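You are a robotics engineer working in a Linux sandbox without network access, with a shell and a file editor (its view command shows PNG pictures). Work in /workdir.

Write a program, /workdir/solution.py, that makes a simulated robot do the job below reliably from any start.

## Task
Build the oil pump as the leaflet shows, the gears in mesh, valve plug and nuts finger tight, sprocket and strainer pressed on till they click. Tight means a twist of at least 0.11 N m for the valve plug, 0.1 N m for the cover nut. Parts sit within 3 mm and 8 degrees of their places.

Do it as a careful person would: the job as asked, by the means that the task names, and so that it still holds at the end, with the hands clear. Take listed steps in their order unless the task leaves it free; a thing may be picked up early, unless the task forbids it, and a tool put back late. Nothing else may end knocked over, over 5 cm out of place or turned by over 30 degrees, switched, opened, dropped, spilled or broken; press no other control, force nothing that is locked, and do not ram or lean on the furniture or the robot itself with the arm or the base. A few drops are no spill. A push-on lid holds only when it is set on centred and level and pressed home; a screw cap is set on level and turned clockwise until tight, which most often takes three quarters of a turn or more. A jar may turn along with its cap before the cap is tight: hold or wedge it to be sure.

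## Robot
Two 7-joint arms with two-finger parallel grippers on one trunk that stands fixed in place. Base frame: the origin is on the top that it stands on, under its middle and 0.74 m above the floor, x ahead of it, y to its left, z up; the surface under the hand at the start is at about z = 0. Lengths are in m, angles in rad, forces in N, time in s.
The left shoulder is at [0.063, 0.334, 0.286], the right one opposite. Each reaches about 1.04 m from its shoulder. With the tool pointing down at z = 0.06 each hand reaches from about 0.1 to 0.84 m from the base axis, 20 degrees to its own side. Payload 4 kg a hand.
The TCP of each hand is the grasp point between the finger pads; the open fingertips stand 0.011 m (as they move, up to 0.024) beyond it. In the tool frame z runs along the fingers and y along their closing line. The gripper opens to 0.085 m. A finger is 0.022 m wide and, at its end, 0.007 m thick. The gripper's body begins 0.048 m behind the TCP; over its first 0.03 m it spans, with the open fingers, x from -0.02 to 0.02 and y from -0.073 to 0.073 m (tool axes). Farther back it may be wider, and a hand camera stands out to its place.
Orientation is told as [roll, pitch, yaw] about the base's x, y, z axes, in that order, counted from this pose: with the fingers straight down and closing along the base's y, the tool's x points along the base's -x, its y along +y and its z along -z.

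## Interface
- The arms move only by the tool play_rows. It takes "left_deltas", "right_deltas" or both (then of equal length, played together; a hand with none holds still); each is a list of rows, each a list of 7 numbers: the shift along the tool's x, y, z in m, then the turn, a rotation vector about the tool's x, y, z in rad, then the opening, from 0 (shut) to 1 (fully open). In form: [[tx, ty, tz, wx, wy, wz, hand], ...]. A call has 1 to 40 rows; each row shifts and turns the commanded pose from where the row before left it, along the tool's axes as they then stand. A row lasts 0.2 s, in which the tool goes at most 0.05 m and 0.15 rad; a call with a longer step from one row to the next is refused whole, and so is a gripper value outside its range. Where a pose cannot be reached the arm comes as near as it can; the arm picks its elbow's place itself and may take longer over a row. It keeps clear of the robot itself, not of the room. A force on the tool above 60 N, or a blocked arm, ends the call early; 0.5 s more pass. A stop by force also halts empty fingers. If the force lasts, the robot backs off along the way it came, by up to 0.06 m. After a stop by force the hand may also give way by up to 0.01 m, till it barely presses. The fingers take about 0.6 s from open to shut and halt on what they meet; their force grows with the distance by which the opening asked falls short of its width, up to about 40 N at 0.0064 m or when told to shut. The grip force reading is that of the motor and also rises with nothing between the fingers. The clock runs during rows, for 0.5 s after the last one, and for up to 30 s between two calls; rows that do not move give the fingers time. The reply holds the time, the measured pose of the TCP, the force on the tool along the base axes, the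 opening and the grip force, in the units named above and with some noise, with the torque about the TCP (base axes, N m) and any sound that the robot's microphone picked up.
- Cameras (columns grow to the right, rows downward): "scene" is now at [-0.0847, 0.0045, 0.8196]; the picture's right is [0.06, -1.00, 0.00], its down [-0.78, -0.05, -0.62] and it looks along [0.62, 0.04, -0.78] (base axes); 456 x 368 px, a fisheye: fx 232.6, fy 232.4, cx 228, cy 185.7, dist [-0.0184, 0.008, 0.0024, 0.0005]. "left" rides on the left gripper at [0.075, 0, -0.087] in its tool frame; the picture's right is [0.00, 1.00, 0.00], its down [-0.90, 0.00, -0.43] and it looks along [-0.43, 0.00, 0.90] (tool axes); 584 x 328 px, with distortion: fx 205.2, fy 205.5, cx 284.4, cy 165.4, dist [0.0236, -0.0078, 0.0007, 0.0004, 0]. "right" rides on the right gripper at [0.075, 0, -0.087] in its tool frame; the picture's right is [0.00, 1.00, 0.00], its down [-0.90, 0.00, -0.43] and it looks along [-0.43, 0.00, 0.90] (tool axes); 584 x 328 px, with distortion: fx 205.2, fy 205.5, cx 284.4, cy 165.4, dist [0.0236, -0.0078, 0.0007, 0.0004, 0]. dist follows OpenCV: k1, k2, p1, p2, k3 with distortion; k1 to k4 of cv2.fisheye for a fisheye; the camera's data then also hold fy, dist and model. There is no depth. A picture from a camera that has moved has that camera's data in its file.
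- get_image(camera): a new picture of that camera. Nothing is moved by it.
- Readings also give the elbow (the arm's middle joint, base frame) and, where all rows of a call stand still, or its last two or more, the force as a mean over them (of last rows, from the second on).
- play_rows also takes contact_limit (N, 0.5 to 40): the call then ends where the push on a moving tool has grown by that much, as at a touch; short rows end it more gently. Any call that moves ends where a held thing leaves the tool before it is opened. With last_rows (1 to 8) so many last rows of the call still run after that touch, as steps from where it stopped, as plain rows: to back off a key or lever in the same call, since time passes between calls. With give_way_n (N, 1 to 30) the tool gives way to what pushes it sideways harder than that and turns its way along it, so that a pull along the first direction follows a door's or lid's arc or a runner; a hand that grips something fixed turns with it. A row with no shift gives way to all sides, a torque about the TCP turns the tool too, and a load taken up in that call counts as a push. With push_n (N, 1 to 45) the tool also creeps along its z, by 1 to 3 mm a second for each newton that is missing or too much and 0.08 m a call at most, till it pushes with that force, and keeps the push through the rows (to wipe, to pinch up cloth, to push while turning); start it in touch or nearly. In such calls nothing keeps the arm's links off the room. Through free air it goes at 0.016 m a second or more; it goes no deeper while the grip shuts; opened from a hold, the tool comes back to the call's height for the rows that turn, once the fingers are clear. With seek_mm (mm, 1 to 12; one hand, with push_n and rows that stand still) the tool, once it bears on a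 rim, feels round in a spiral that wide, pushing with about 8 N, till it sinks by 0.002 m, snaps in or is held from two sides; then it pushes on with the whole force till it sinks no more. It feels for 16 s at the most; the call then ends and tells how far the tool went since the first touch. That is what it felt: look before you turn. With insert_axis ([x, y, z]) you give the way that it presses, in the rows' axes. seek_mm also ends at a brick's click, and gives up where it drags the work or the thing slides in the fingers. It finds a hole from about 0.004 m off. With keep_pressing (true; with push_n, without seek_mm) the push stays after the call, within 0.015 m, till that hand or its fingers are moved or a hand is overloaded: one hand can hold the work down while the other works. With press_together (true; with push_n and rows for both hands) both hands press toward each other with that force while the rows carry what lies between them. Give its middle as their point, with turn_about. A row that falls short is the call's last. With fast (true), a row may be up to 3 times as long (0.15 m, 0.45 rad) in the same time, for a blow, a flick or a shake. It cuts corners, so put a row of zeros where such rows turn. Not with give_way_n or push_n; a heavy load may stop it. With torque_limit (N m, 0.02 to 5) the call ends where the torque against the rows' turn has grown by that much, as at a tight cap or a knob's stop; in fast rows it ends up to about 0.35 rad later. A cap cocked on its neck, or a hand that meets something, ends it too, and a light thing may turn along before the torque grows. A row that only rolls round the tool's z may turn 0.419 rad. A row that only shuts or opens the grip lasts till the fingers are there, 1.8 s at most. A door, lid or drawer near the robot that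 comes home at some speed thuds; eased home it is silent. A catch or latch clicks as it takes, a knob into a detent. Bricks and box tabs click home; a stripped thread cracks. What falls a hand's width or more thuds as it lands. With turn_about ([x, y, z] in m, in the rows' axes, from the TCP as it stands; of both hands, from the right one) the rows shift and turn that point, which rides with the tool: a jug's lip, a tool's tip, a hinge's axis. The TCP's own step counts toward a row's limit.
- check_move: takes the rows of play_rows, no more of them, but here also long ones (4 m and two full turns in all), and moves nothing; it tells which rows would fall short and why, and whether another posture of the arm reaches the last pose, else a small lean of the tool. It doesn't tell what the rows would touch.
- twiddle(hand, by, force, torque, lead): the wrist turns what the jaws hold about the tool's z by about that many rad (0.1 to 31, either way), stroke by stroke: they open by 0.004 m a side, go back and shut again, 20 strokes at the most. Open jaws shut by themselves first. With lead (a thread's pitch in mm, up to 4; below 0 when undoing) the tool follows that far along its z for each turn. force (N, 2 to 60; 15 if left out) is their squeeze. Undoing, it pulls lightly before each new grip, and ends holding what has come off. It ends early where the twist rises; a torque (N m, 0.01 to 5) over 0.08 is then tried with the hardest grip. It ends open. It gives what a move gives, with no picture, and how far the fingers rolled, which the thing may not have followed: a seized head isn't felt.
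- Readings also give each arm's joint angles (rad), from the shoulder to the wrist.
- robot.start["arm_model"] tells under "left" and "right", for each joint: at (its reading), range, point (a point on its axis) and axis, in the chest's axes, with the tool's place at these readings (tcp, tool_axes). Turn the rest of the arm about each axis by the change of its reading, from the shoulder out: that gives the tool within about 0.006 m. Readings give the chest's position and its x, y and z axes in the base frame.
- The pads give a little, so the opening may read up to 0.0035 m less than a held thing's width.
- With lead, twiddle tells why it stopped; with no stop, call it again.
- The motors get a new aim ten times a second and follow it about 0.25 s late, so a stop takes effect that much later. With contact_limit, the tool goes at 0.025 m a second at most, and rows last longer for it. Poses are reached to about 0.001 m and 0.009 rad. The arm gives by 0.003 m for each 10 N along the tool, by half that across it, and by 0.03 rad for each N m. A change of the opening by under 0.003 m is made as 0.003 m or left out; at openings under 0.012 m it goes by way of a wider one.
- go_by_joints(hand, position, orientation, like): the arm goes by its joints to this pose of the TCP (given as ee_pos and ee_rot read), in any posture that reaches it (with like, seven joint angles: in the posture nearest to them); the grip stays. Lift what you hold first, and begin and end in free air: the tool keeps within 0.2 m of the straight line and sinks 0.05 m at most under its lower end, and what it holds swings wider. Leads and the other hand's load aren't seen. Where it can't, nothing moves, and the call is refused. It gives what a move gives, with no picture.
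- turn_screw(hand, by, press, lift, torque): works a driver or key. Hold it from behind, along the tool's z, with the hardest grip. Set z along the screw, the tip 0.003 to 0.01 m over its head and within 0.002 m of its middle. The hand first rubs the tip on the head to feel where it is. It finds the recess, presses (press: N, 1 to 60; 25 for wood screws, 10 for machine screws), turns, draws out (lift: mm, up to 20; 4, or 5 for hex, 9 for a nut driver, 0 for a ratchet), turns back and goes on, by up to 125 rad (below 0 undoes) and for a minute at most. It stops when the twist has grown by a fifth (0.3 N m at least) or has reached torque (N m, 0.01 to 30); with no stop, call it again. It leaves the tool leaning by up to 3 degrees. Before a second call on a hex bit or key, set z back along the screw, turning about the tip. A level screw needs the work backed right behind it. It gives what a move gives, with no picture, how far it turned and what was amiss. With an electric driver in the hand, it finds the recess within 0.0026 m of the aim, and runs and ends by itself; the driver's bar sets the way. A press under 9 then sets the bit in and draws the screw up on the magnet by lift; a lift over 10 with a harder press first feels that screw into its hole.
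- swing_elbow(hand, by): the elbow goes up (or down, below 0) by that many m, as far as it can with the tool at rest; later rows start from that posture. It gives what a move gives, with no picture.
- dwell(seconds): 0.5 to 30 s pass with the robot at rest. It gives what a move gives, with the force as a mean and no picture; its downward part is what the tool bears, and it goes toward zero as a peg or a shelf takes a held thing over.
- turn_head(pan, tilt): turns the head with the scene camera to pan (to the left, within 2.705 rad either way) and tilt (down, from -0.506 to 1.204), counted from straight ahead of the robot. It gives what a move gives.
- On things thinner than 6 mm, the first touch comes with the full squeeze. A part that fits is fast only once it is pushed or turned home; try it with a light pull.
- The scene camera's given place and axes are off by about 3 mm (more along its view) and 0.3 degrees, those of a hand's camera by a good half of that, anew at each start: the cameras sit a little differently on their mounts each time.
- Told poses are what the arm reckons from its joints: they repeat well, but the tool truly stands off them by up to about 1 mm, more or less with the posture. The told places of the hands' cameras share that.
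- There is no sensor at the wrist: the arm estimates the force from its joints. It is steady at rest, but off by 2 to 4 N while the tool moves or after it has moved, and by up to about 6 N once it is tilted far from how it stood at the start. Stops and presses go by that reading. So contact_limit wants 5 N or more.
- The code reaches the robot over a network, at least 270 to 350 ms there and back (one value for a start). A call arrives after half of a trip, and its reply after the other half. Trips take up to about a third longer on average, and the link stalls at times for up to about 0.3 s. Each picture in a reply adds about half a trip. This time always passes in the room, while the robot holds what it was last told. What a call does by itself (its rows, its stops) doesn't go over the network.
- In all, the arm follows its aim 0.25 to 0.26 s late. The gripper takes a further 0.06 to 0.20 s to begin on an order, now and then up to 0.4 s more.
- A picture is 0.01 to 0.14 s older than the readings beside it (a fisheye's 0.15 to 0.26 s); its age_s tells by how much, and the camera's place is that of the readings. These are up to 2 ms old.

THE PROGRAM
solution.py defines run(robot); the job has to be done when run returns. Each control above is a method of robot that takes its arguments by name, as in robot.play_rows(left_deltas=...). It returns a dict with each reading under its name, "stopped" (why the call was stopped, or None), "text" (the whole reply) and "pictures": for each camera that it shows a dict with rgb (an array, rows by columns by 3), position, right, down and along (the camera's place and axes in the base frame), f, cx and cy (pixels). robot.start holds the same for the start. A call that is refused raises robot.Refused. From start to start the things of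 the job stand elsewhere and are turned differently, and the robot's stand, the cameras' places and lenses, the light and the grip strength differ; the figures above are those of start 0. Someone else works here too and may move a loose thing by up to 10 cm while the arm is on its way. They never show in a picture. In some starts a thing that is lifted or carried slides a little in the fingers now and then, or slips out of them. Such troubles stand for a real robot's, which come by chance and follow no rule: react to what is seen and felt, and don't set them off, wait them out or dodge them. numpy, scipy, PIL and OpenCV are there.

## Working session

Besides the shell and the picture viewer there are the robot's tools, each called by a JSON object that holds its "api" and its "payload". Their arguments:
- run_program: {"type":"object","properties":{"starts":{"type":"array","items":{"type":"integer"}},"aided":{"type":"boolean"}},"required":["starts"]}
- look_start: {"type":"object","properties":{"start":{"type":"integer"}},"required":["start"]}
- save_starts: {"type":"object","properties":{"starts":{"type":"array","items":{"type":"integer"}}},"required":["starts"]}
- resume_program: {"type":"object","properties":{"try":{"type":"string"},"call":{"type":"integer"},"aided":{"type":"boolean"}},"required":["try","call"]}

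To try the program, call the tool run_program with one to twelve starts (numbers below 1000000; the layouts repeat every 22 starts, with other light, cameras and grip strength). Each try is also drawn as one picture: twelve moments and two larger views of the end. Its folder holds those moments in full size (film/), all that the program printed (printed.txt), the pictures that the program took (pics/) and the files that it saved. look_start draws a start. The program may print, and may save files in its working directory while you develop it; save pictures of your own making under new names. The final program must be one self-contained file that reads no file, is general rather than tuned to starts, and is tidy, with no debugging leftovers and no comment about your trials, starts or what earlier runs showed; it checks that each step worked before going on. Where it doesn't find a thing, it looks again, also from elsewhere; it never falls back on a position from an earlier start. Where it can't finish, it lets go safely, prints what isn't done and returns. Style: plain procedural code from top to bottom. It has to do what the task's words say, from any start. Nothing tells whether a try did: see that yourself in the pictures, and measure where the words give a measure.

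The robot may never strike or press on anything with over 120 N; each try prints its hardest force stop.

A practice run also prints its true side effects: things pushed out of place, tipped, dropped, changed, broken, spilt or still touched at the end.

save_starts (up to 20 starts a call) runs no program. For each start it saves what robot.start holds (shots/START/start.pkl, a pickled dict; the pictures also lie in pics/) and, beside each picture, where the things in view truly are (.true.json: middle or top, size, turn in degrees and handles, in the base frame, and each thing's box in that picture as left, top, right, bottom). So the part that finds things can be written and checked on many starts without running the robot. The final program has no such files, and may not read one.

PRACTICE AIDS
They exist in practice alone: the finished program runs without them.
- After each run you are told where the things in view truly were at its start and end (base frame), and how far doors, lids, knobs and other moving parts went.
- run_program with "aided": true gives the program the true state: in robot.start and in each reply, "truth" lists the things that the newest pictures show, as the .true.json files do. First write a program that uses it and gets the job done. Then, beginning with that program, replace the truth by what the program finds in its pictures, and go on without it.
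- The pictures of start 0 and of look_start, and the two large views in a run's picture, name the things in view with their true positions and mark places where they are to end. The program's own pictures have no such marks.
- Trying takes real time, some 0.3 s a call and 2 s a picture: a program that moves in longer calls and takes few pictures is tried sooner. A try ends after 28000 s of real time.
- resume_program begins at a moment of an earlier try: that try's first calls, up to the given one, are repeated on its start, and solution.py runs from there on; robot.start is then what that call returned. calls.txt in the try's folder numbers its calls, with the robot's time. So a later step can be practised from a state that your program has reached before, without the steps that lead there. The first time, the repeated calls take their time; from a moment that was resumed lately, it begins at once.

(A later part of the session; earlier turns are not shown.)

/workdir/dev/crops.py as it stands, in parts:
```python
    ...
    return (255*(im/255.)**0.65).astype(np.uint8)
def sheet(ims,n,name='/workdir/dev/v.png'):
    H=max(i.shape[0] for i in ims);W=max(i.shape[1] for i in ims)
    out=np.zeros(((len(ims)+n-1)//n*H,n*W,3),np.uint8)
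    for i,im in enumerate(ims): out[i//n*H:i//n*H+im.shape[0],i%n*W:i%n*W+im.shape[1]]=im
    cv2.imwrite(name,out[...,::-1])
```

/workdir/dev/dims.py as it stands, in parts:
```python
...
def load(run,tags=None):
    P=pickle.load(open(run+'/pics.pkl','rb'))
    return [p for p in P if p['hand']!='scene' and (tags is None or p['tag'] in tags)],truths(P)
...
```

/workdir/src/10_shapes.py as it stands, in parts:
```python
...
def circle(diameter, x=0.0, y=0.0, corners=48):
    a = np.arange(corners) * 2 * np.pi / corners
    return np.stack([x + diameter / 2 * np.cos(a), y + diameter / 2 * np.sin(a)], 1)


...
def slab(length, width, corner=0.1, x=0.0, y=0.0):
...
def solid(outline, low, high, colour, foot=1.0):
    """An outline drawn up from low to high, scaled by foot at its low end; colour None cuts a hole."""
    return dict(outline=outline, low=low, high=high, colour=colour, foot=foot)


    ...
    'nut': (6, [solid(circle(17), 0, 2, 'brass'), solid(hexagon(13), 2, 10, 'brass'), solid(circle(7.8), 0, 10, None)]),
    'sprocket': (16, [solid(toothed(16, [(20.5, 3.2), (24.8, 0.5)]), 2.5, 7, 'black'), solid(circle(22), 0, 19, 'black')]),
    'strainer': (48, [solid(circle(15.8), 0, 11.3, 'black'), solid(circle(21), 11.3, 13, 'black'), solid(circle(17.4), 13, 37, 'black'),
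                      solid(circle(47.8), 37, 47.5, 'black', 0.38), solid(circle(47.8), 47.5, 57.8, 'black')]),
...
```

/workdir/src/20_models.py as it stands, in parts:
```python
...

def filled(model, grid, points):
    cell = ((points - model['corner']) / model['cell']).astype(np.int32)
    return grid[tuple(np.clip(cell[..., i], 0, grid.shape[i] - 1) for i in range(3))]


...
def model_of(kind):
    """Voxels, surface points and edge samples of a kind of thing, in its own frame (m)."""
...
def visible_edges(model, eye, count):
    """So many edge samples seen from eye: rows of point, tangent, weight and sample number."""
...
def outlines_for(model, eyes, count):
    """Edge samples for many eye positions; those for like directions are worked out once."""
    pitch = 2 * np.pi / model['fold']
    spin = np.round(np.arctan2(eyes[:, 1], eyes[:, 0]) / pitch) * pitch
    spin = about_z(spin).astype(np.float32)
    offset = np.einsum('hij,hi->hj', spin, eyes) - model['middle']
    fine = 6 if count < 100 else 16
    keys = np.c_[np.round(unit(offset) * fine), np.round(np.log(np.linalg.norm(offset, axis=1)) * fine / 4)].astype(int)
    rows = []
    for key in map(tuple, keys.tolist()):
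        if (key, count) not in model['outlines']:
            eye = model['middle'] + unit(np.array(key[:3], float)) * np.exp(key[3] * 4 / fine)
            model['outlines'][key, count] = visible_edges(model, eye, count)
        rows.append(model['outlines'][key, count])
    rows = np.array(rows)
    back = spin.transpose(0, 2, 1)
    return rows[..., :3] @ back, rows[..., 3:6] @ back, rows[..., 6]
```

```bash
cd /workdir && mkdir -p old && cp -r src old/src1 && cat > src/00_head.py <<'EOF'
"""Builds the oil pump as its leaflet shows.

Every thing on the bench has a simple solid model that is fitted to the edges and colours in the hand cameras'
pictures. Poses are 4 x 4 matrices in the base frame, lengths are in m unless a table says mm.
"""
import functools

import cv2
import numpy as np
from scipy import ndimage
from scipy.spatial.transform import Rotation

HANDS = ('left', 'right')
UP = np.array([0.0, 0.0, 1.0])
bot = {}
bench = {}
things = []


# ---------------------------------------------------------------- poses

def unit(v):
    return v / np.maximum(np.linalg.norm(v, axis=-1, keepdims=True), 1e-12)


def turned(vector):
    vector = np.asarray(vector, float)
    pose = np.tile(np.eye(4), vector.shape[:-1] + (1, 1))
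    pose[..., :3, :3] = Rotation.from_rotvec(vector.reshape(-1, 3)).as_matrix().reshape(vector.shape + (3,))
    return pose


def about_y(angle):
    return turned(np.multiply.outer(angle, [0, 1, 0]))


def about_z(angle):
    return turned(np.multiply.outer(angle, UP))


def shift(vector):
    vector = np.asarray(vector, float)
    pose = np.tile(np.eye(4), vector.shape[:-1] + (1, 1))
    pose[..., :3, 3] = vector
    return pose


def inverse(pose):
    return np.linalg.inv(pose)


def carry(pose, points):
    return points @ pose[..., :3, :3].swapaxes(-1, -2) + pose[..., None, :3, 3]


def spot(pose, point):
    return pose[..., :3, :3] @ np.asarray(point, float) + pose[..., :3, 3]


def turn_of(pose):
    return Rotation.from_matrix(pose[..., :3, :3]).as_rotvec()


def tilt_of(pose):
    return np.arccos(np.clip(pose[..., 2, 2], -1, 1))
EOF
python - <<'EOF'
s=open('/workdir/src/20_models.py').read()
s=s[s.index("def filled"):]
s="\n\n"+s
s=s.replace("    spin = about_z(spin).astype(np.float32)\n","    spin = about_z(spin)[:, :3, :3].astype(np.float32)\n")
open('/workdir/src/20_models.py','w').write(s)
EOF
cat > src/30_vision.py <<'EOF'


# ---------------------------------------------------------------- pictures and fits

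DIRECTIONS = 8


def prepare(picture, hand, gap):
    """A picture without its distortion, with its edge points and, for each direction, the nearest of them."""
    f, centre = picture['f'], np.array([picture['cx'], picture['cy']])
    height, width = picture['rgb'].shape[:2]
    lens = np.array([[f, 0, centre[0]], [0, picture['fy'], centre[1]], [0, 0, 1]])
    ideal = np.array([[f, 0, centre[0]], [0, f, centre[1]], [0, 0, 1]])
    maps = cv2.initUndistortRectifyMap(lens, np.array(picture['dist'], float), None, ideal, (width, height), cv2.CV_32FC1)
    rgb = cv2.remap(picture['rgb'].astype(np.float32), *maps, cv2.INTER_CUBIC, borderMode=cv2.BORDER_REPLICATE).clip(0, 255)
    soft = cv2.GaussianBlur(rgb, (0, 0), 0.6)
    gx, gy = (cv2.Scharr(soft, -1, *d, scale=1 / 32) for d in ((1, 0), (0, 1)))
    xx, yy, xy = (gx * gx).sum(2), (gy * gy).sum(2), (gx * gy).sum(2)
    angle = 0.5 * np.arctan2(2 * xy, xx - yy)
    steep = np.sqrt(np.hypot(xx - yy, 2 * xy))
    nx, ny = np.cos(angle), np.sin(angle)
    u, v = np.meshgrid(np.arange(width, dtype=np.float32), np.arange(height, dtype=np.float32))
    before, after = (cv2.remap(steep, u + s * nx, v + s * ny, cv2.INTER_LINEAR) for s in (-1, 1))
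    floor = 2.5 * np.median(steep) + 0.012 * soft.mean(2)
    ridge = (steep > before) & (steep >= after) & (steep > floor)
    offset = 0.5 * (after - before)[ridge] / (2 * steep - before - after)[ridge]
    strength = 1 - (floor / steep.clip(1e-6))[ridge] ** 2 * 0.8
    points = np.c_[u[ridge] + offset * nx[ridge], v[ridge] + offset * ny[ridge], strength]
    nearest = np.zeros((DIRECTIONS, height, width), np.uint16)
    for k in range(DIRECTIONS):
        chosen = ridge & (np.cos(2 * (angle - k * np.pi / DIRECTIONS)) > np.cos(0.8))
        labels = cv2.distanceTransformWithLabels((~chosen).astype(np.uint8), cv2.DIST_L2, 5, labelType=cv2.DIST_LABEL_PIXEL)[1]
        nearest[k] = np.r_[0, np.flatnonzero(chosen[ridge])][labels]
    axes = Rotation.from_matrix(np.array([picture['right'], picture['down'], picture['along']], float).T)
    view = dict(hand=hand, rgb=rgb.astype(np.uint8), f=f, centre=centre, points=points.astype(np.float32), nearest=nearest,
                told=shift(picture['position']) @ turned(axes.as_rotvec()), fingers=np.full((height, width), 9, np.float16))
    mount_camera(view)
    for corners in box_corners(gripper_boxes(gap, gap)[:4]):
        for side in (1, -1):
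            uv, depth = project(view, carry(view['told'] @ inverse(CAMERA), corners * [1, side, 1]))
            mask = cv2.fillConvexPoly(np.zeros((height, width), np.uint8), cv2.convexHull(np.rint(uv).astype(np.int32)), 1)
            view['fingers'][cv2.dilate(mask, np.ones((3, 3), np.uint8)) > 0] = 0
    view['depth'] = view['fingers']
    return view


def mount_camera(view):
    error = bot['mount'][view['hand']]
    pose = view['told'] @ shift(error[:3]) @ turned(error[3:])
    view['eye'], view['axes'] = pose[:3, 3], pose[:3, :3]


def project(view, points):
    """Pixels and depths of points in the base frame."""
    local = (points - view['eye']) @ view['axes']
    depth = np.maximum(local[..., 2], 0.01)
    return view['centre'] + view['f'] * local[..., :2] / depth[..., None], depth


def pixel_of(view, uv):
    height, width = view['fingers'].shape
    column, row = np.rint(uv[..., 0]), np.rint(uv[..., 1])
    inside = (column > 1) & (column < width - 2) & (row > 1) & (row < height - 2)
    return row.clip(0, height - 1).astype(np.int32), column.clip(0, width - 1).astype(np.int32), inside


def depth_of(view, thing):
    """How far a thing is from the camera at each pixel."""
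    uv, depth = project(view, carry(thing['pose'], model_of(thing['kind'])['skin']))
    row, column, inside = pixel_of(view, uv)
    image = np.full(view['fingers'].shape, 9, np.float32)
    np.minimum.at(image, (row[inside], column[inside]), depth[inside].astype(np.float32))
    size = 5 if inside.any() and model_of(thing['kind'])['cell'] / np.median(depth[inside]) > 0.006 else 3
    return cv2.erode(image, np.ones((size, size), np.uint8))


def hide_behind(views, others):
    """Notes in each view what the fingers and these other things cover."""
    for view in views:
        view['depth'] = functools.reduce(np.minimum, (depth_of(view, other) for other in others), view['fingers'].astype(np.float32))


def match_edges(view, points, tangents, pivot):
    """For edge samples: the miss across the edge and the distance to the nearest like edge point (px), that point's
    strength, whether the sample can be seen, and how the miss changes as the thing shifts and turns about pivot."""
    axes = view['axes'].astype(np.float32)
    local = (points - view['eye'].astype(np.float32)) @ axes
    depth = np.maximum(local[..., 2:], 0.01)
    uv = view['centre'].astype(np.float32) + view['f'] * local[..., :2] / depth
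    plane = np.cross(local, tangents @ axes)
    plane /= np.hypot(plane[..., :1], plane[..., 1:2]) + 1e-9
    row, column, inside = pixel_of(view, uv)
    direction = np.rint(np.arctan2(plane[..., 1], plane[..., 0]) * (DIRECTIONS / np.pi)).astype(np.int32) % DIRECTIONS
    found = view['points'][view['nearest'][direction, row, column]]
    gap = found[..., :2] - uv
    miss = gap[..., 0] * plane[..., 0] + gap[..., 1] * plane[..., 1]
    along = np.abs(gap[..., 0] * plane[..., 1] - gap[..., 1] * plane[..., 0])
    distance = np.hypot(miss, np.maximum(along - 0.7, 0))
    seen = inside & (depth[..., 0] < view['depth'][row, column] + 0.005)
    push = (plane * (view['f'] / depth)) @ axes.T
    return miss, distance, found[..., 2], seen, np.concatenate([push, np.cross(points - pivot, push)], -1)


def fit_poses(model, views, poses, widths, count, free=np.eye(6)):
    """Moves many guessed poses onto the pictures' edges, with ever narrower catch widths (px), and scores them.
    The rows of free are the shifts and turns that are allowed."""
    ways = np.asarray(free, float) * np.r_[1, 1, 1, np.full(3, 3 / model['size'])]
    samples = [outlines_for(model, spot(inverse(poses), view['eye']), count) for view in views]
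    for step, width in enumerate(list(widths) + [widths[-1]]):
        pivots = spot(poses, model['middle'])
        normal, pull = np.zeros((len(poses), 6, 6)), np.zeros((len(poses), 6))
        got, possible = np.zeros(len(poses)), np.zeros(len(poses))
        single = poses.astype(np.float32)
        for view, (points, tangents, weight) in zip(views, samples):
            miss, distance, strength, seen, slope = match_edges(
                view, carry(single, points), tangents @ single[:, :3, :3].swapaxes(1, 2), pivots[:, None].astype(np.float32))
            trust = weight * seen * strength / (1 + (distance / width) ** 2) ** 2
            got += trust.sum(1)
            possible += (weight * np.where(seen, 1, 0.1)).sum(1)
            weighted = slope * trust[..., None]
            normal += weighted.swapaxes(1, 2) @ slope
            pull += (weighted * miss[..., None]).sum(1)
        if step == len(widths):
            return poses, got / (possible + 1e-6)
        normal = ways @ normal @ ways.T
        damping = 0.004 * width * np.trace(normal, axis1=1, axis2=2) / len(ways) + 1.0
        move = 1.4 * np.linalg.solve(normal + damping[:, None, None] * np.eye(len(ways)), (pull @ ways.T)[..., None])[..., 0] @ ways
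        poses = shift(pivots + move[:, :3]) @ turned(move[:, 3:]) @ shift(-pivots) @ poses


def calibrate(pump, views):
    """Finds the pump's place together with how each hand's camera truly sits on its mount."""
    model = model_of('pump')
    samples = [visible_edges(model, spot(inverse(pump['pose']), view['eye']), 1200) for view in views]
    firmness = np.r_[np.tile(np.repeat([3 / 0.001 ** 2, 3 / 0.003 ** 2], 3), 2), 1e4, 1e4, 10]
    for width in (4, 3, 3, 2, 2, 1.5, 1.5, 1, 1, 1, 0.7, 0.7):
        normal = np.diag(firmness)
        pull = -firmness * np.r_[bot['mount']['left'], bot['mount']['right'], 0, 0, 0]
        for view, rows in zip(views, samples):
            points = carry(pump['pose'], rows[:, :3])
            miss, distance, strength, seen, slope = match_edges(view, points, rows[:, 3:6] @ pump['pose'][:3, :3].T, pump['pose'][:3, 3])
            trust = rows[:, 6] * seen * strength / (1 + (distance / width) ** 2) ** 2
            whole = np.zeros((len(rows), 15))
            first = 6 * HANDS.index(view['hand'])
            whole[:, first:first + 6] = -np.c_[slope[:, :3] @ view['axes'], np.cross(points - view['eye'], slope[:, :3]) @ view['axes']]
            whole[:, 12:] = slope[:, [0, 1, 5]]
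            normal += (whole * trust[:, None]).T @ whole
            pull += whole.T @ (trust * miss)
        move = np.linalg.solve(normal, pull)
        bot['mount'] = {hand: bot['mount'][hand] + move[6 * k:6 * k + 6] for k, hand in enumerate(HANDS)}
        pump['pose'] = shift([*move[12:14], 0]) @ pump['pose'] @ about_z(move[14])
        for view in views:
            mount_camera(view)
EOF
cat > src/25_arm.py <<'EOF'


# ---------------------------------------------------------------- the arms and grippers

SHOULDERS = {'left': np.array([0.06, 0.33, 0.286]), 'right': np.array([0.06, -0.33, 0.286])}
SIDES = {'left': 1, 'right': -1}
UPPER_ARM, FOREARM, WRIST = 0.4208, 0.3144, 0.3095
FULL_GAP = 0.085
DOWNWARD = about_y(np.pi)
CAMERA = shift([0.075, 0, -0.087]) @ about_y(-0.445) @ about_z(np.pi / 2)


def fingertip(gap):
    """How far the fingertips stand beyond the TCP at this opening."""
    return np.sqrt(0.0567 ** 2 - (0.0372 - (FULL_GAP - gap) / 2) ** 2) - 0.0318


def gripper_boxes(narrow, wide):
    """Low and high corners of boxes that hold one half of the gripper as it opens from narrow to wide."""
    inner, outer, far, near = narrow / 2, wide / 2, fingertip(narrow), fingertip(wide)
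    return np.array([[[-0.011, inner, near - 0.038], [0.011, outer + 0.007, far]],
                     [[-0.009, inner, near - 0.042], [0.009, outer + 0.0135, far - 0.006]],
                     [[-0.014, inner + 0.002, near - 0.056], [0.014, outer + 0.034, far - 0.041]],
                     [[-0.020, inner + 0.002, -0.060], [0.020, outer / 2 + 0.056, far - 0.054]],
                     [[-0.020, -0.010, -0.097], [0.020, outer / 4 + 0.067, -0.048]],
                     [[-0.058, -0.010, -0.180], [0.099, 0.024, -0.083]],
                     [[-0.042, -0.010, -0.360], [0.042, 0.044, -0.083]]])


def box_corners(boxes):
    picks = np.indices((2, 2, 2)).reshape(3, -1).T
    return boxes[:, picks, [0, 1, 2]]


def joints_for(hand, tools):
    """Joint angles, elbow up, for these tool poses, and how far each posture is from its nearest limit (rad)."""
    side = SIDES[hand]
    wrist = spot(tools, [0, 0, -WRIST]) - SHOULDERS[hand]
    heading, distance = np.arctan2(wrist[..., 1], wrist[..., 0]), np.linalg.norm(wrist, axis=-1)
    bend = np.arccos(np.clip((distance ** 2 - UPPER_ARM ** 2 - FOREARM ** 2) / (2 * UPPER_ARM * FOREARM), -1, 1))
    lean = np.arccos(wrist[..., 2] / distance) - np.arctan2(FOREARM * np.sin(bend), UPPER_ARM + FOREARM * np.cos(bend))
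    rest = inverse(about_z(heading) @ about_y(lean + bend)) @ tools @ about_z(np.pi)
    k = np.where(rest[..., 0, 2] >= 0, 1, -1)
    angles = np.stack([-side * heading, lean, 0 * lean, bend, side * np.arctan2(k * rest[..., 1, 2], k * rest[..., 0, 2]),
                       k * tilt_of(rest), side * np.arctan2(k * rest[..., 2, 1], -k * rest[..., 2, 0])], -1)
    spare = np.minimum(np.array([2.9, 2.1, 1, 2.5, 3, 2.0, 3.0]) - np.abs(angles), 1).min(-1)
    return angles, np.minimum(spare, bend - 0.25)


def arm_at(hand, angles):
    """Elbow, wrist and tool pose at these joint angles."""
    side, q = SIDES[hand], np.moveaxis(np.asarray(angles, float), -1, 0)
    elbow = shift(SHOULDERS[hand]) @ about_z(-side * q[0]) @ about_y(q[1]) @ shift(UPPER_ARM * UP)
    wrist = elbow @ about_z(side * q[2]) @ about_y(q[3]) @ shift(FOREARM * UP)
    tool = wrist @ about_z(side * q[4]) @ about_y(q[5]) @ about_z(side * q[6] + np.pi) @ shift(WRIST * UP)
    return elbow[..., :3, 3], wrist[..., :3, 3], tool
EOF
cat > dev/lib.py <<'EOF'
import glob,pickle,sys,time,json
sys.path.insert(0,'/workdir/dev')
for _f in sorted(glob.glob('/workdir/src/*.py')): exec(compile(open(_f).read(),_f,'exec'))
np.set_printoptions(precision=4,suppress=True,linewidth=180)
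exec(open('/workdir/dev/draw.py').read())
RUNS=sorted(glob.glob('/workdir/runs/011_*'))+['/workdir/runs/010_start15']
bot['mount']={h:np.zeros(6) for h in HANDS}
EOF
cat > dev/draw.py <<'EOF'
NAMES={'idler spindle':'spindle','relief piston':'piston','relief spring':'spring','valve plug':'plug','red gasket':'gasket','pump cover':'cover','cover nut':'nut','drive sprocket':'sprocket','pickup strainer':'strainer','cover rest':'rest','gasket rest':'rest'}
def truths(P):
    out={}
    for p in P:
        for t in p['truth'] or []: out[t['name'],tuple(t['centre'])]=dict(t,kind=NAMES.get(t['name'],t['name']))
    return [t for t in out.values() if t['kind'] in SHAPES]
def overlay(view,ths,at=None,w=60,k=2,px=None,label=None):
    im=(255*(view["rgb"]/255.)**0.65).astype(np.uint8)
    if at is None: x0=y0=0
    else:
        c=project(view,np.array(at))[0].clip(-999,999); x0,y0=int(c[0])-w,int(c[1])-w
        im=cv2.warpAffine(im,np.float32([[1,0,-x0],[0,1,-y0]]),(2*w,2*w))
    if px: k=px/im.shape[1]
    im=cv2.resize(im,None,fx=k,fy=k,interpolation=cv2.INTER_CUBIC)
    for t in ths:
        m=model_of(t['kind']); e=visible_edges(m,spot(inverse(t['pose']),view['eye']),1000 if t['kind']=='pump' else 200)
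        uv=(project(view,carry(t['pose'],e[:,:3]))[0]-[x0,y0]+0.5)*k-0.5
        for u,v in uv:
            if abs(u)<5000 and abs(v)<5000: cv2.circle(im,(int(u*16),int(v*16)),10,(0,255,255) if t['kind']=='pump' else (255,0,255),-1,cv2.LINE_AA,4)
    if label: cv2.putText(im,label,(4,14),0,0.45,(255,255,0),1,cv2.LINE_AA)
    return im
def sheet(ims,n,name='/workdir/dev/v.png'):
    H=max(i.shape[0] for i in ims);W=max(i.shape[1] for i in ims)
    out=np.zeros(((len(ims)+n-1)//n*H,n*W,3),np.uint8)
    for i,im in enumerate(ims): out[i//n*H:i//n*H+im.shape[0],i%n*W:i%n*W+im.shape[1]]=im
    cv2.imwrite(name,out[...,::-1])
EOF
cat > dev/t1.py <<'EOF'
exec(open('/workdir/dev/lib.py').read())
P=pickle.load(open('/workdir/runs/012_start0/pics.pkl','rb'))
ims=[]
for p in P:
    if p['hand']!='left': continue
    r=p['read']; v=prepare(p,'left',r['left_finger_gap'])
    T=shift(r['left_ee_pos'])@turned(Rotation.from_euler('xyz',r['left_ee_rot']).as_rotvec())@DOWNWARD
    print((inverse(T@CAMERA)@v['told']).round(4)[:3].ravel()); q,sp=joints_for('left',T); print(q,r['left_joint angles'],sp,(arm_at('left',q)[2]-T).round(4).max(),arm_at('left',r['left_joint angles'])[0],r['left_elbow'])
    im=overlay(v,[],k=1.3); m=cv2.resize((v['fingers']==0).astype(np.uint8),im.shape[1::-1],interpolation=0); im[cv2.morphologyEx(m,cv2.MORPH_GRADIENT,np.ones((2,2)))>0]=(255,0,255); ims.append(im)
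sheet(ims,2)
EOF
python dev/t1.py
```

```text
[ 1.     -0.0001  0.0013  0.0001  0.0001  1.      0.001   0.0015 -0.0013 -0.001   1.     -0.001 ]
[ 0.6607  0.1577  0.      1.9184 -0.0018  1.0643 -2.2254] [0.654, 0.157, -0.002, 1.918, -0.002, 1.065, -2.222] 0.5816493734231292 0.0 [0.1122 0.29   0.7016] [0.1161, 0.2941, 0.7008]
[ 1.     -0.0014  0.0008  0.0002  0.0014  1.      0.001   0.0015 -0.0008 -0.001   1.     -0.001 ]
[ 0.6605  0.158   0.      1.9183 -0.0018  1.064  -2.2272] [0.654, 0.157, -0.002, 1.918, -0.002, 1.065, -2.222] 0.5816515894788146 0.0 [0.1122 0.29   0.7016] [0.1161, 0.2941, 0.7008]
[ 1.     -0.0014  0.0008  0.0002  0.0014  1.      0.001   0.0015 -0.0008 -0.001   1.     -0.001 ]
[ 0.6605  0.158   0.      1.9183 -0.0018  1.064  -2.2272] [0.654, 0.157, -0.002, 1.918, -0.002, 1.065, -2.222] 0.5816515894788146 0.0 [0.1122 0.29   0.7016] [0.1161, 0.2941, 0.7008]
[ 1.     -0.0014  0.0007  0.0002  0.0014  1.      0.001   0.0015 -0.0007 -0.001   1.     -0.001 ]
[ 0.6605  0.158   0.      1.9183 -0.0018  1.064  -2.2272] [0.654, 0.157, -0.002, 1.918, -0.002, 1.065, -2.222] 0.5816515894788146 0.0 [0.1122 0.29   0.7016] [0.1161, 0.2941, 0.7008]
```

View /workdir/dev/v.png

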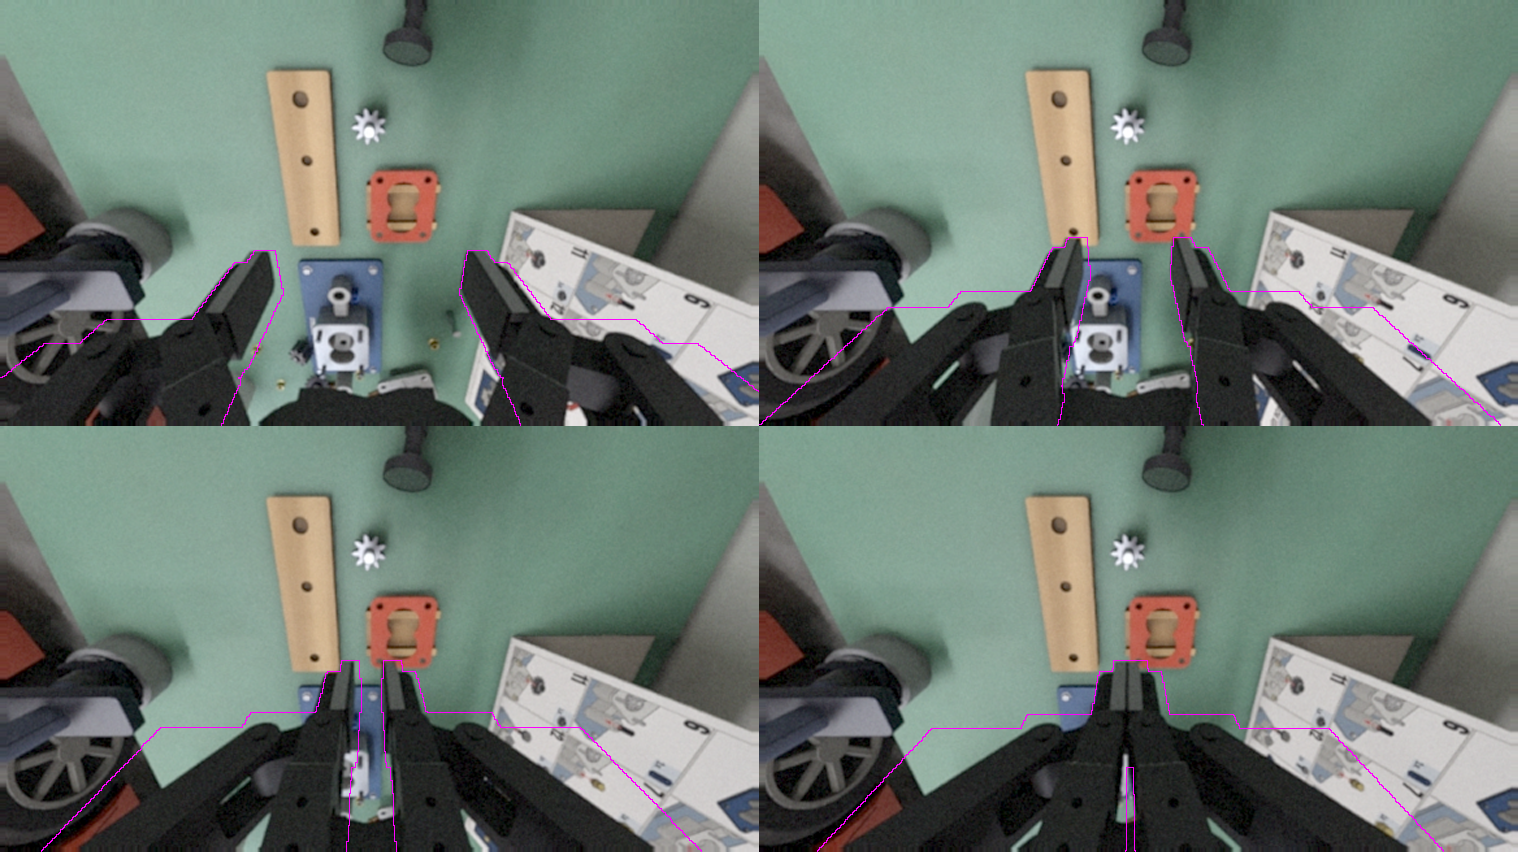

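```bash
cd /workdir && python - <<'EOF'
s=open('src/30_vision.py').read()
s=s.replace("def prepare(picture, hand, gap):","def prepare(picture, hand, tool, gap):")
s=s.replace("carry(view['told'] @ inverse(CAMERA), corners * [1, side, 1])","carry(tool, corners * [1, side, 1])")
s=s.replace("    view['depth'] = view['fingers']\n","    view['fingers'][int(0.86 * height):] = 0\n    view['depth'] = view['fingers']\n")
s=s.replace("view = dict(hand=hand, rgb","view = dict(hand=hand, tool=tool, rgb")
open('src/30_vision.py','w').write(s)
s=open('src/10_shapes.py').read()
s=s.replace("    'rest':","    'leaflet': (2, [solid(slab(297, 420), 0, 2, 'paper')]),\n    'rest':")
open('src/10_shapes.py','w').write(s)
EOF
cat >> dev/lib.py <<'EOF'
def tool_from(r,h): return shift(r[h+'_ee_pos'])@turned(Rotation.from_euler('xyz',r[h+'_ee_rot']).as_rotvec())@DOWNWARD
CAMS,PUMPS=pickle.load(open('/workdir/dev/cams.pkl','rb'))
def dataset(run):
    P=pickle.load(open(run+'/pics.pkl','rb')); bot['mount']={h:CAMS[run,h].copy() for h in HANDS}; V=[]
    for p in P:
        if p['hand']=='scene': continue
        v=prepare(p,p['hand'],tool_from(p['read'],p['hand']),p['read'][p['hand']+'_finger_gap']); v['tag']=p['tag']; V.append(v)
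    R,t=PUMPS[RUNS.index(run)]; T=shift(t); T[:3,:3]=R
    return V,truths(P),T,P
EOF
cat > dev/t2.py <<'EOF'
exec(open('/workdir/dev/lib.py').read())
ims=[]
for run in RUNS[:6]:
    V,T,pump,P=dataset(run); m=model_of('leaflet')
    t=[t for t in T if t['kind']=='leaflet'][0]; c=np.array(t['centre'])
    G=np.array([shift(c)@about_z(np.radians(t['yaw']+90))@shift([dx,0,0])@about_y(-a) for dx in np.arange(-0.05,0.02,0.005) for a in (1.0,1.05,1.1,1.15)])
    G,s=fit_poses(m,V,G,[6,5,4,3,2,2,1.5,1,1],400); k=s.argmax(); g=G[k]
    print(t['centre'],t['size'],t['yaw'],s[k].round(2),g[:3,3],np.degrees(tilt_of(g)).round(1),carry(g,np.array([[-.1485,.21,0],[-.1485,-.21,0],[.1485,0,0]])).round(3).tolist())
    if len(ims)<4: ims+=[overlay(v,[dict(kind='leaflet',pose=g)],k=1.3) for v in (V[3],V[12])]
sheet(ims,2)
EOF
python dev/t2.py
```

```text
[0.616, -0.167, 0.133] [0.42, 0.193, 0.265] -90.0 0.54 [ 0.5961 -0.1682  0.1343] 59.5 [[0.521, 0.041, 0.006], [0.521, -0.379, 0.007], [0.671, -0.168, 0.262]]
[0.573, 0.153, 0.133] [0.42, 0.193, 0.265] -93.0 0.48 [0.5534 0.1524 0.1343] 59.9 [[0.488, 0.365, 0.006], [0.47, -0.054, 0.006], [0.628, 0.149, 0.263]]
[0.603, -0.117, 0.133] [0.42, 0.193, 0.265] -94.0 0.57 [ 0.5842 -0.1142  0.1343] 59.7 [[0.525, 0.1, 0.006], [0.494, -0.319, 0.007], [0.659, -0.119, 0.262]]
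[0.492, 0.13, 0.133] [0.42, 0.193, 0.265] -93.0 0.59 [0.4704 0.1294 0.1338] 60.0 [[0.408, 0.343, 0.005], [0.384, -0.076, 0.006], [0.544, 0.125, 0.262]]
[0.631, -0.162, 0.133] [0.42, 0.193, 0.265] -90.0 0.54 [ 0.6104 -0.162   0.1332] 59.6 [[0.536, 0.048, 0.005], [0.535, -0.372, 0.006], [0.686, -0.162, 0.261]]
[0.63, -0.081, 0.133] [0.42, 0.193, 0.265] -90.0 0.55 [ 0.6064 -0.0805  0.135 ] 61.2 [[0.535, 0.13, 0.005], [0.535, -0.29, 0.005], [0.678, -0.081, 0.265]]
```

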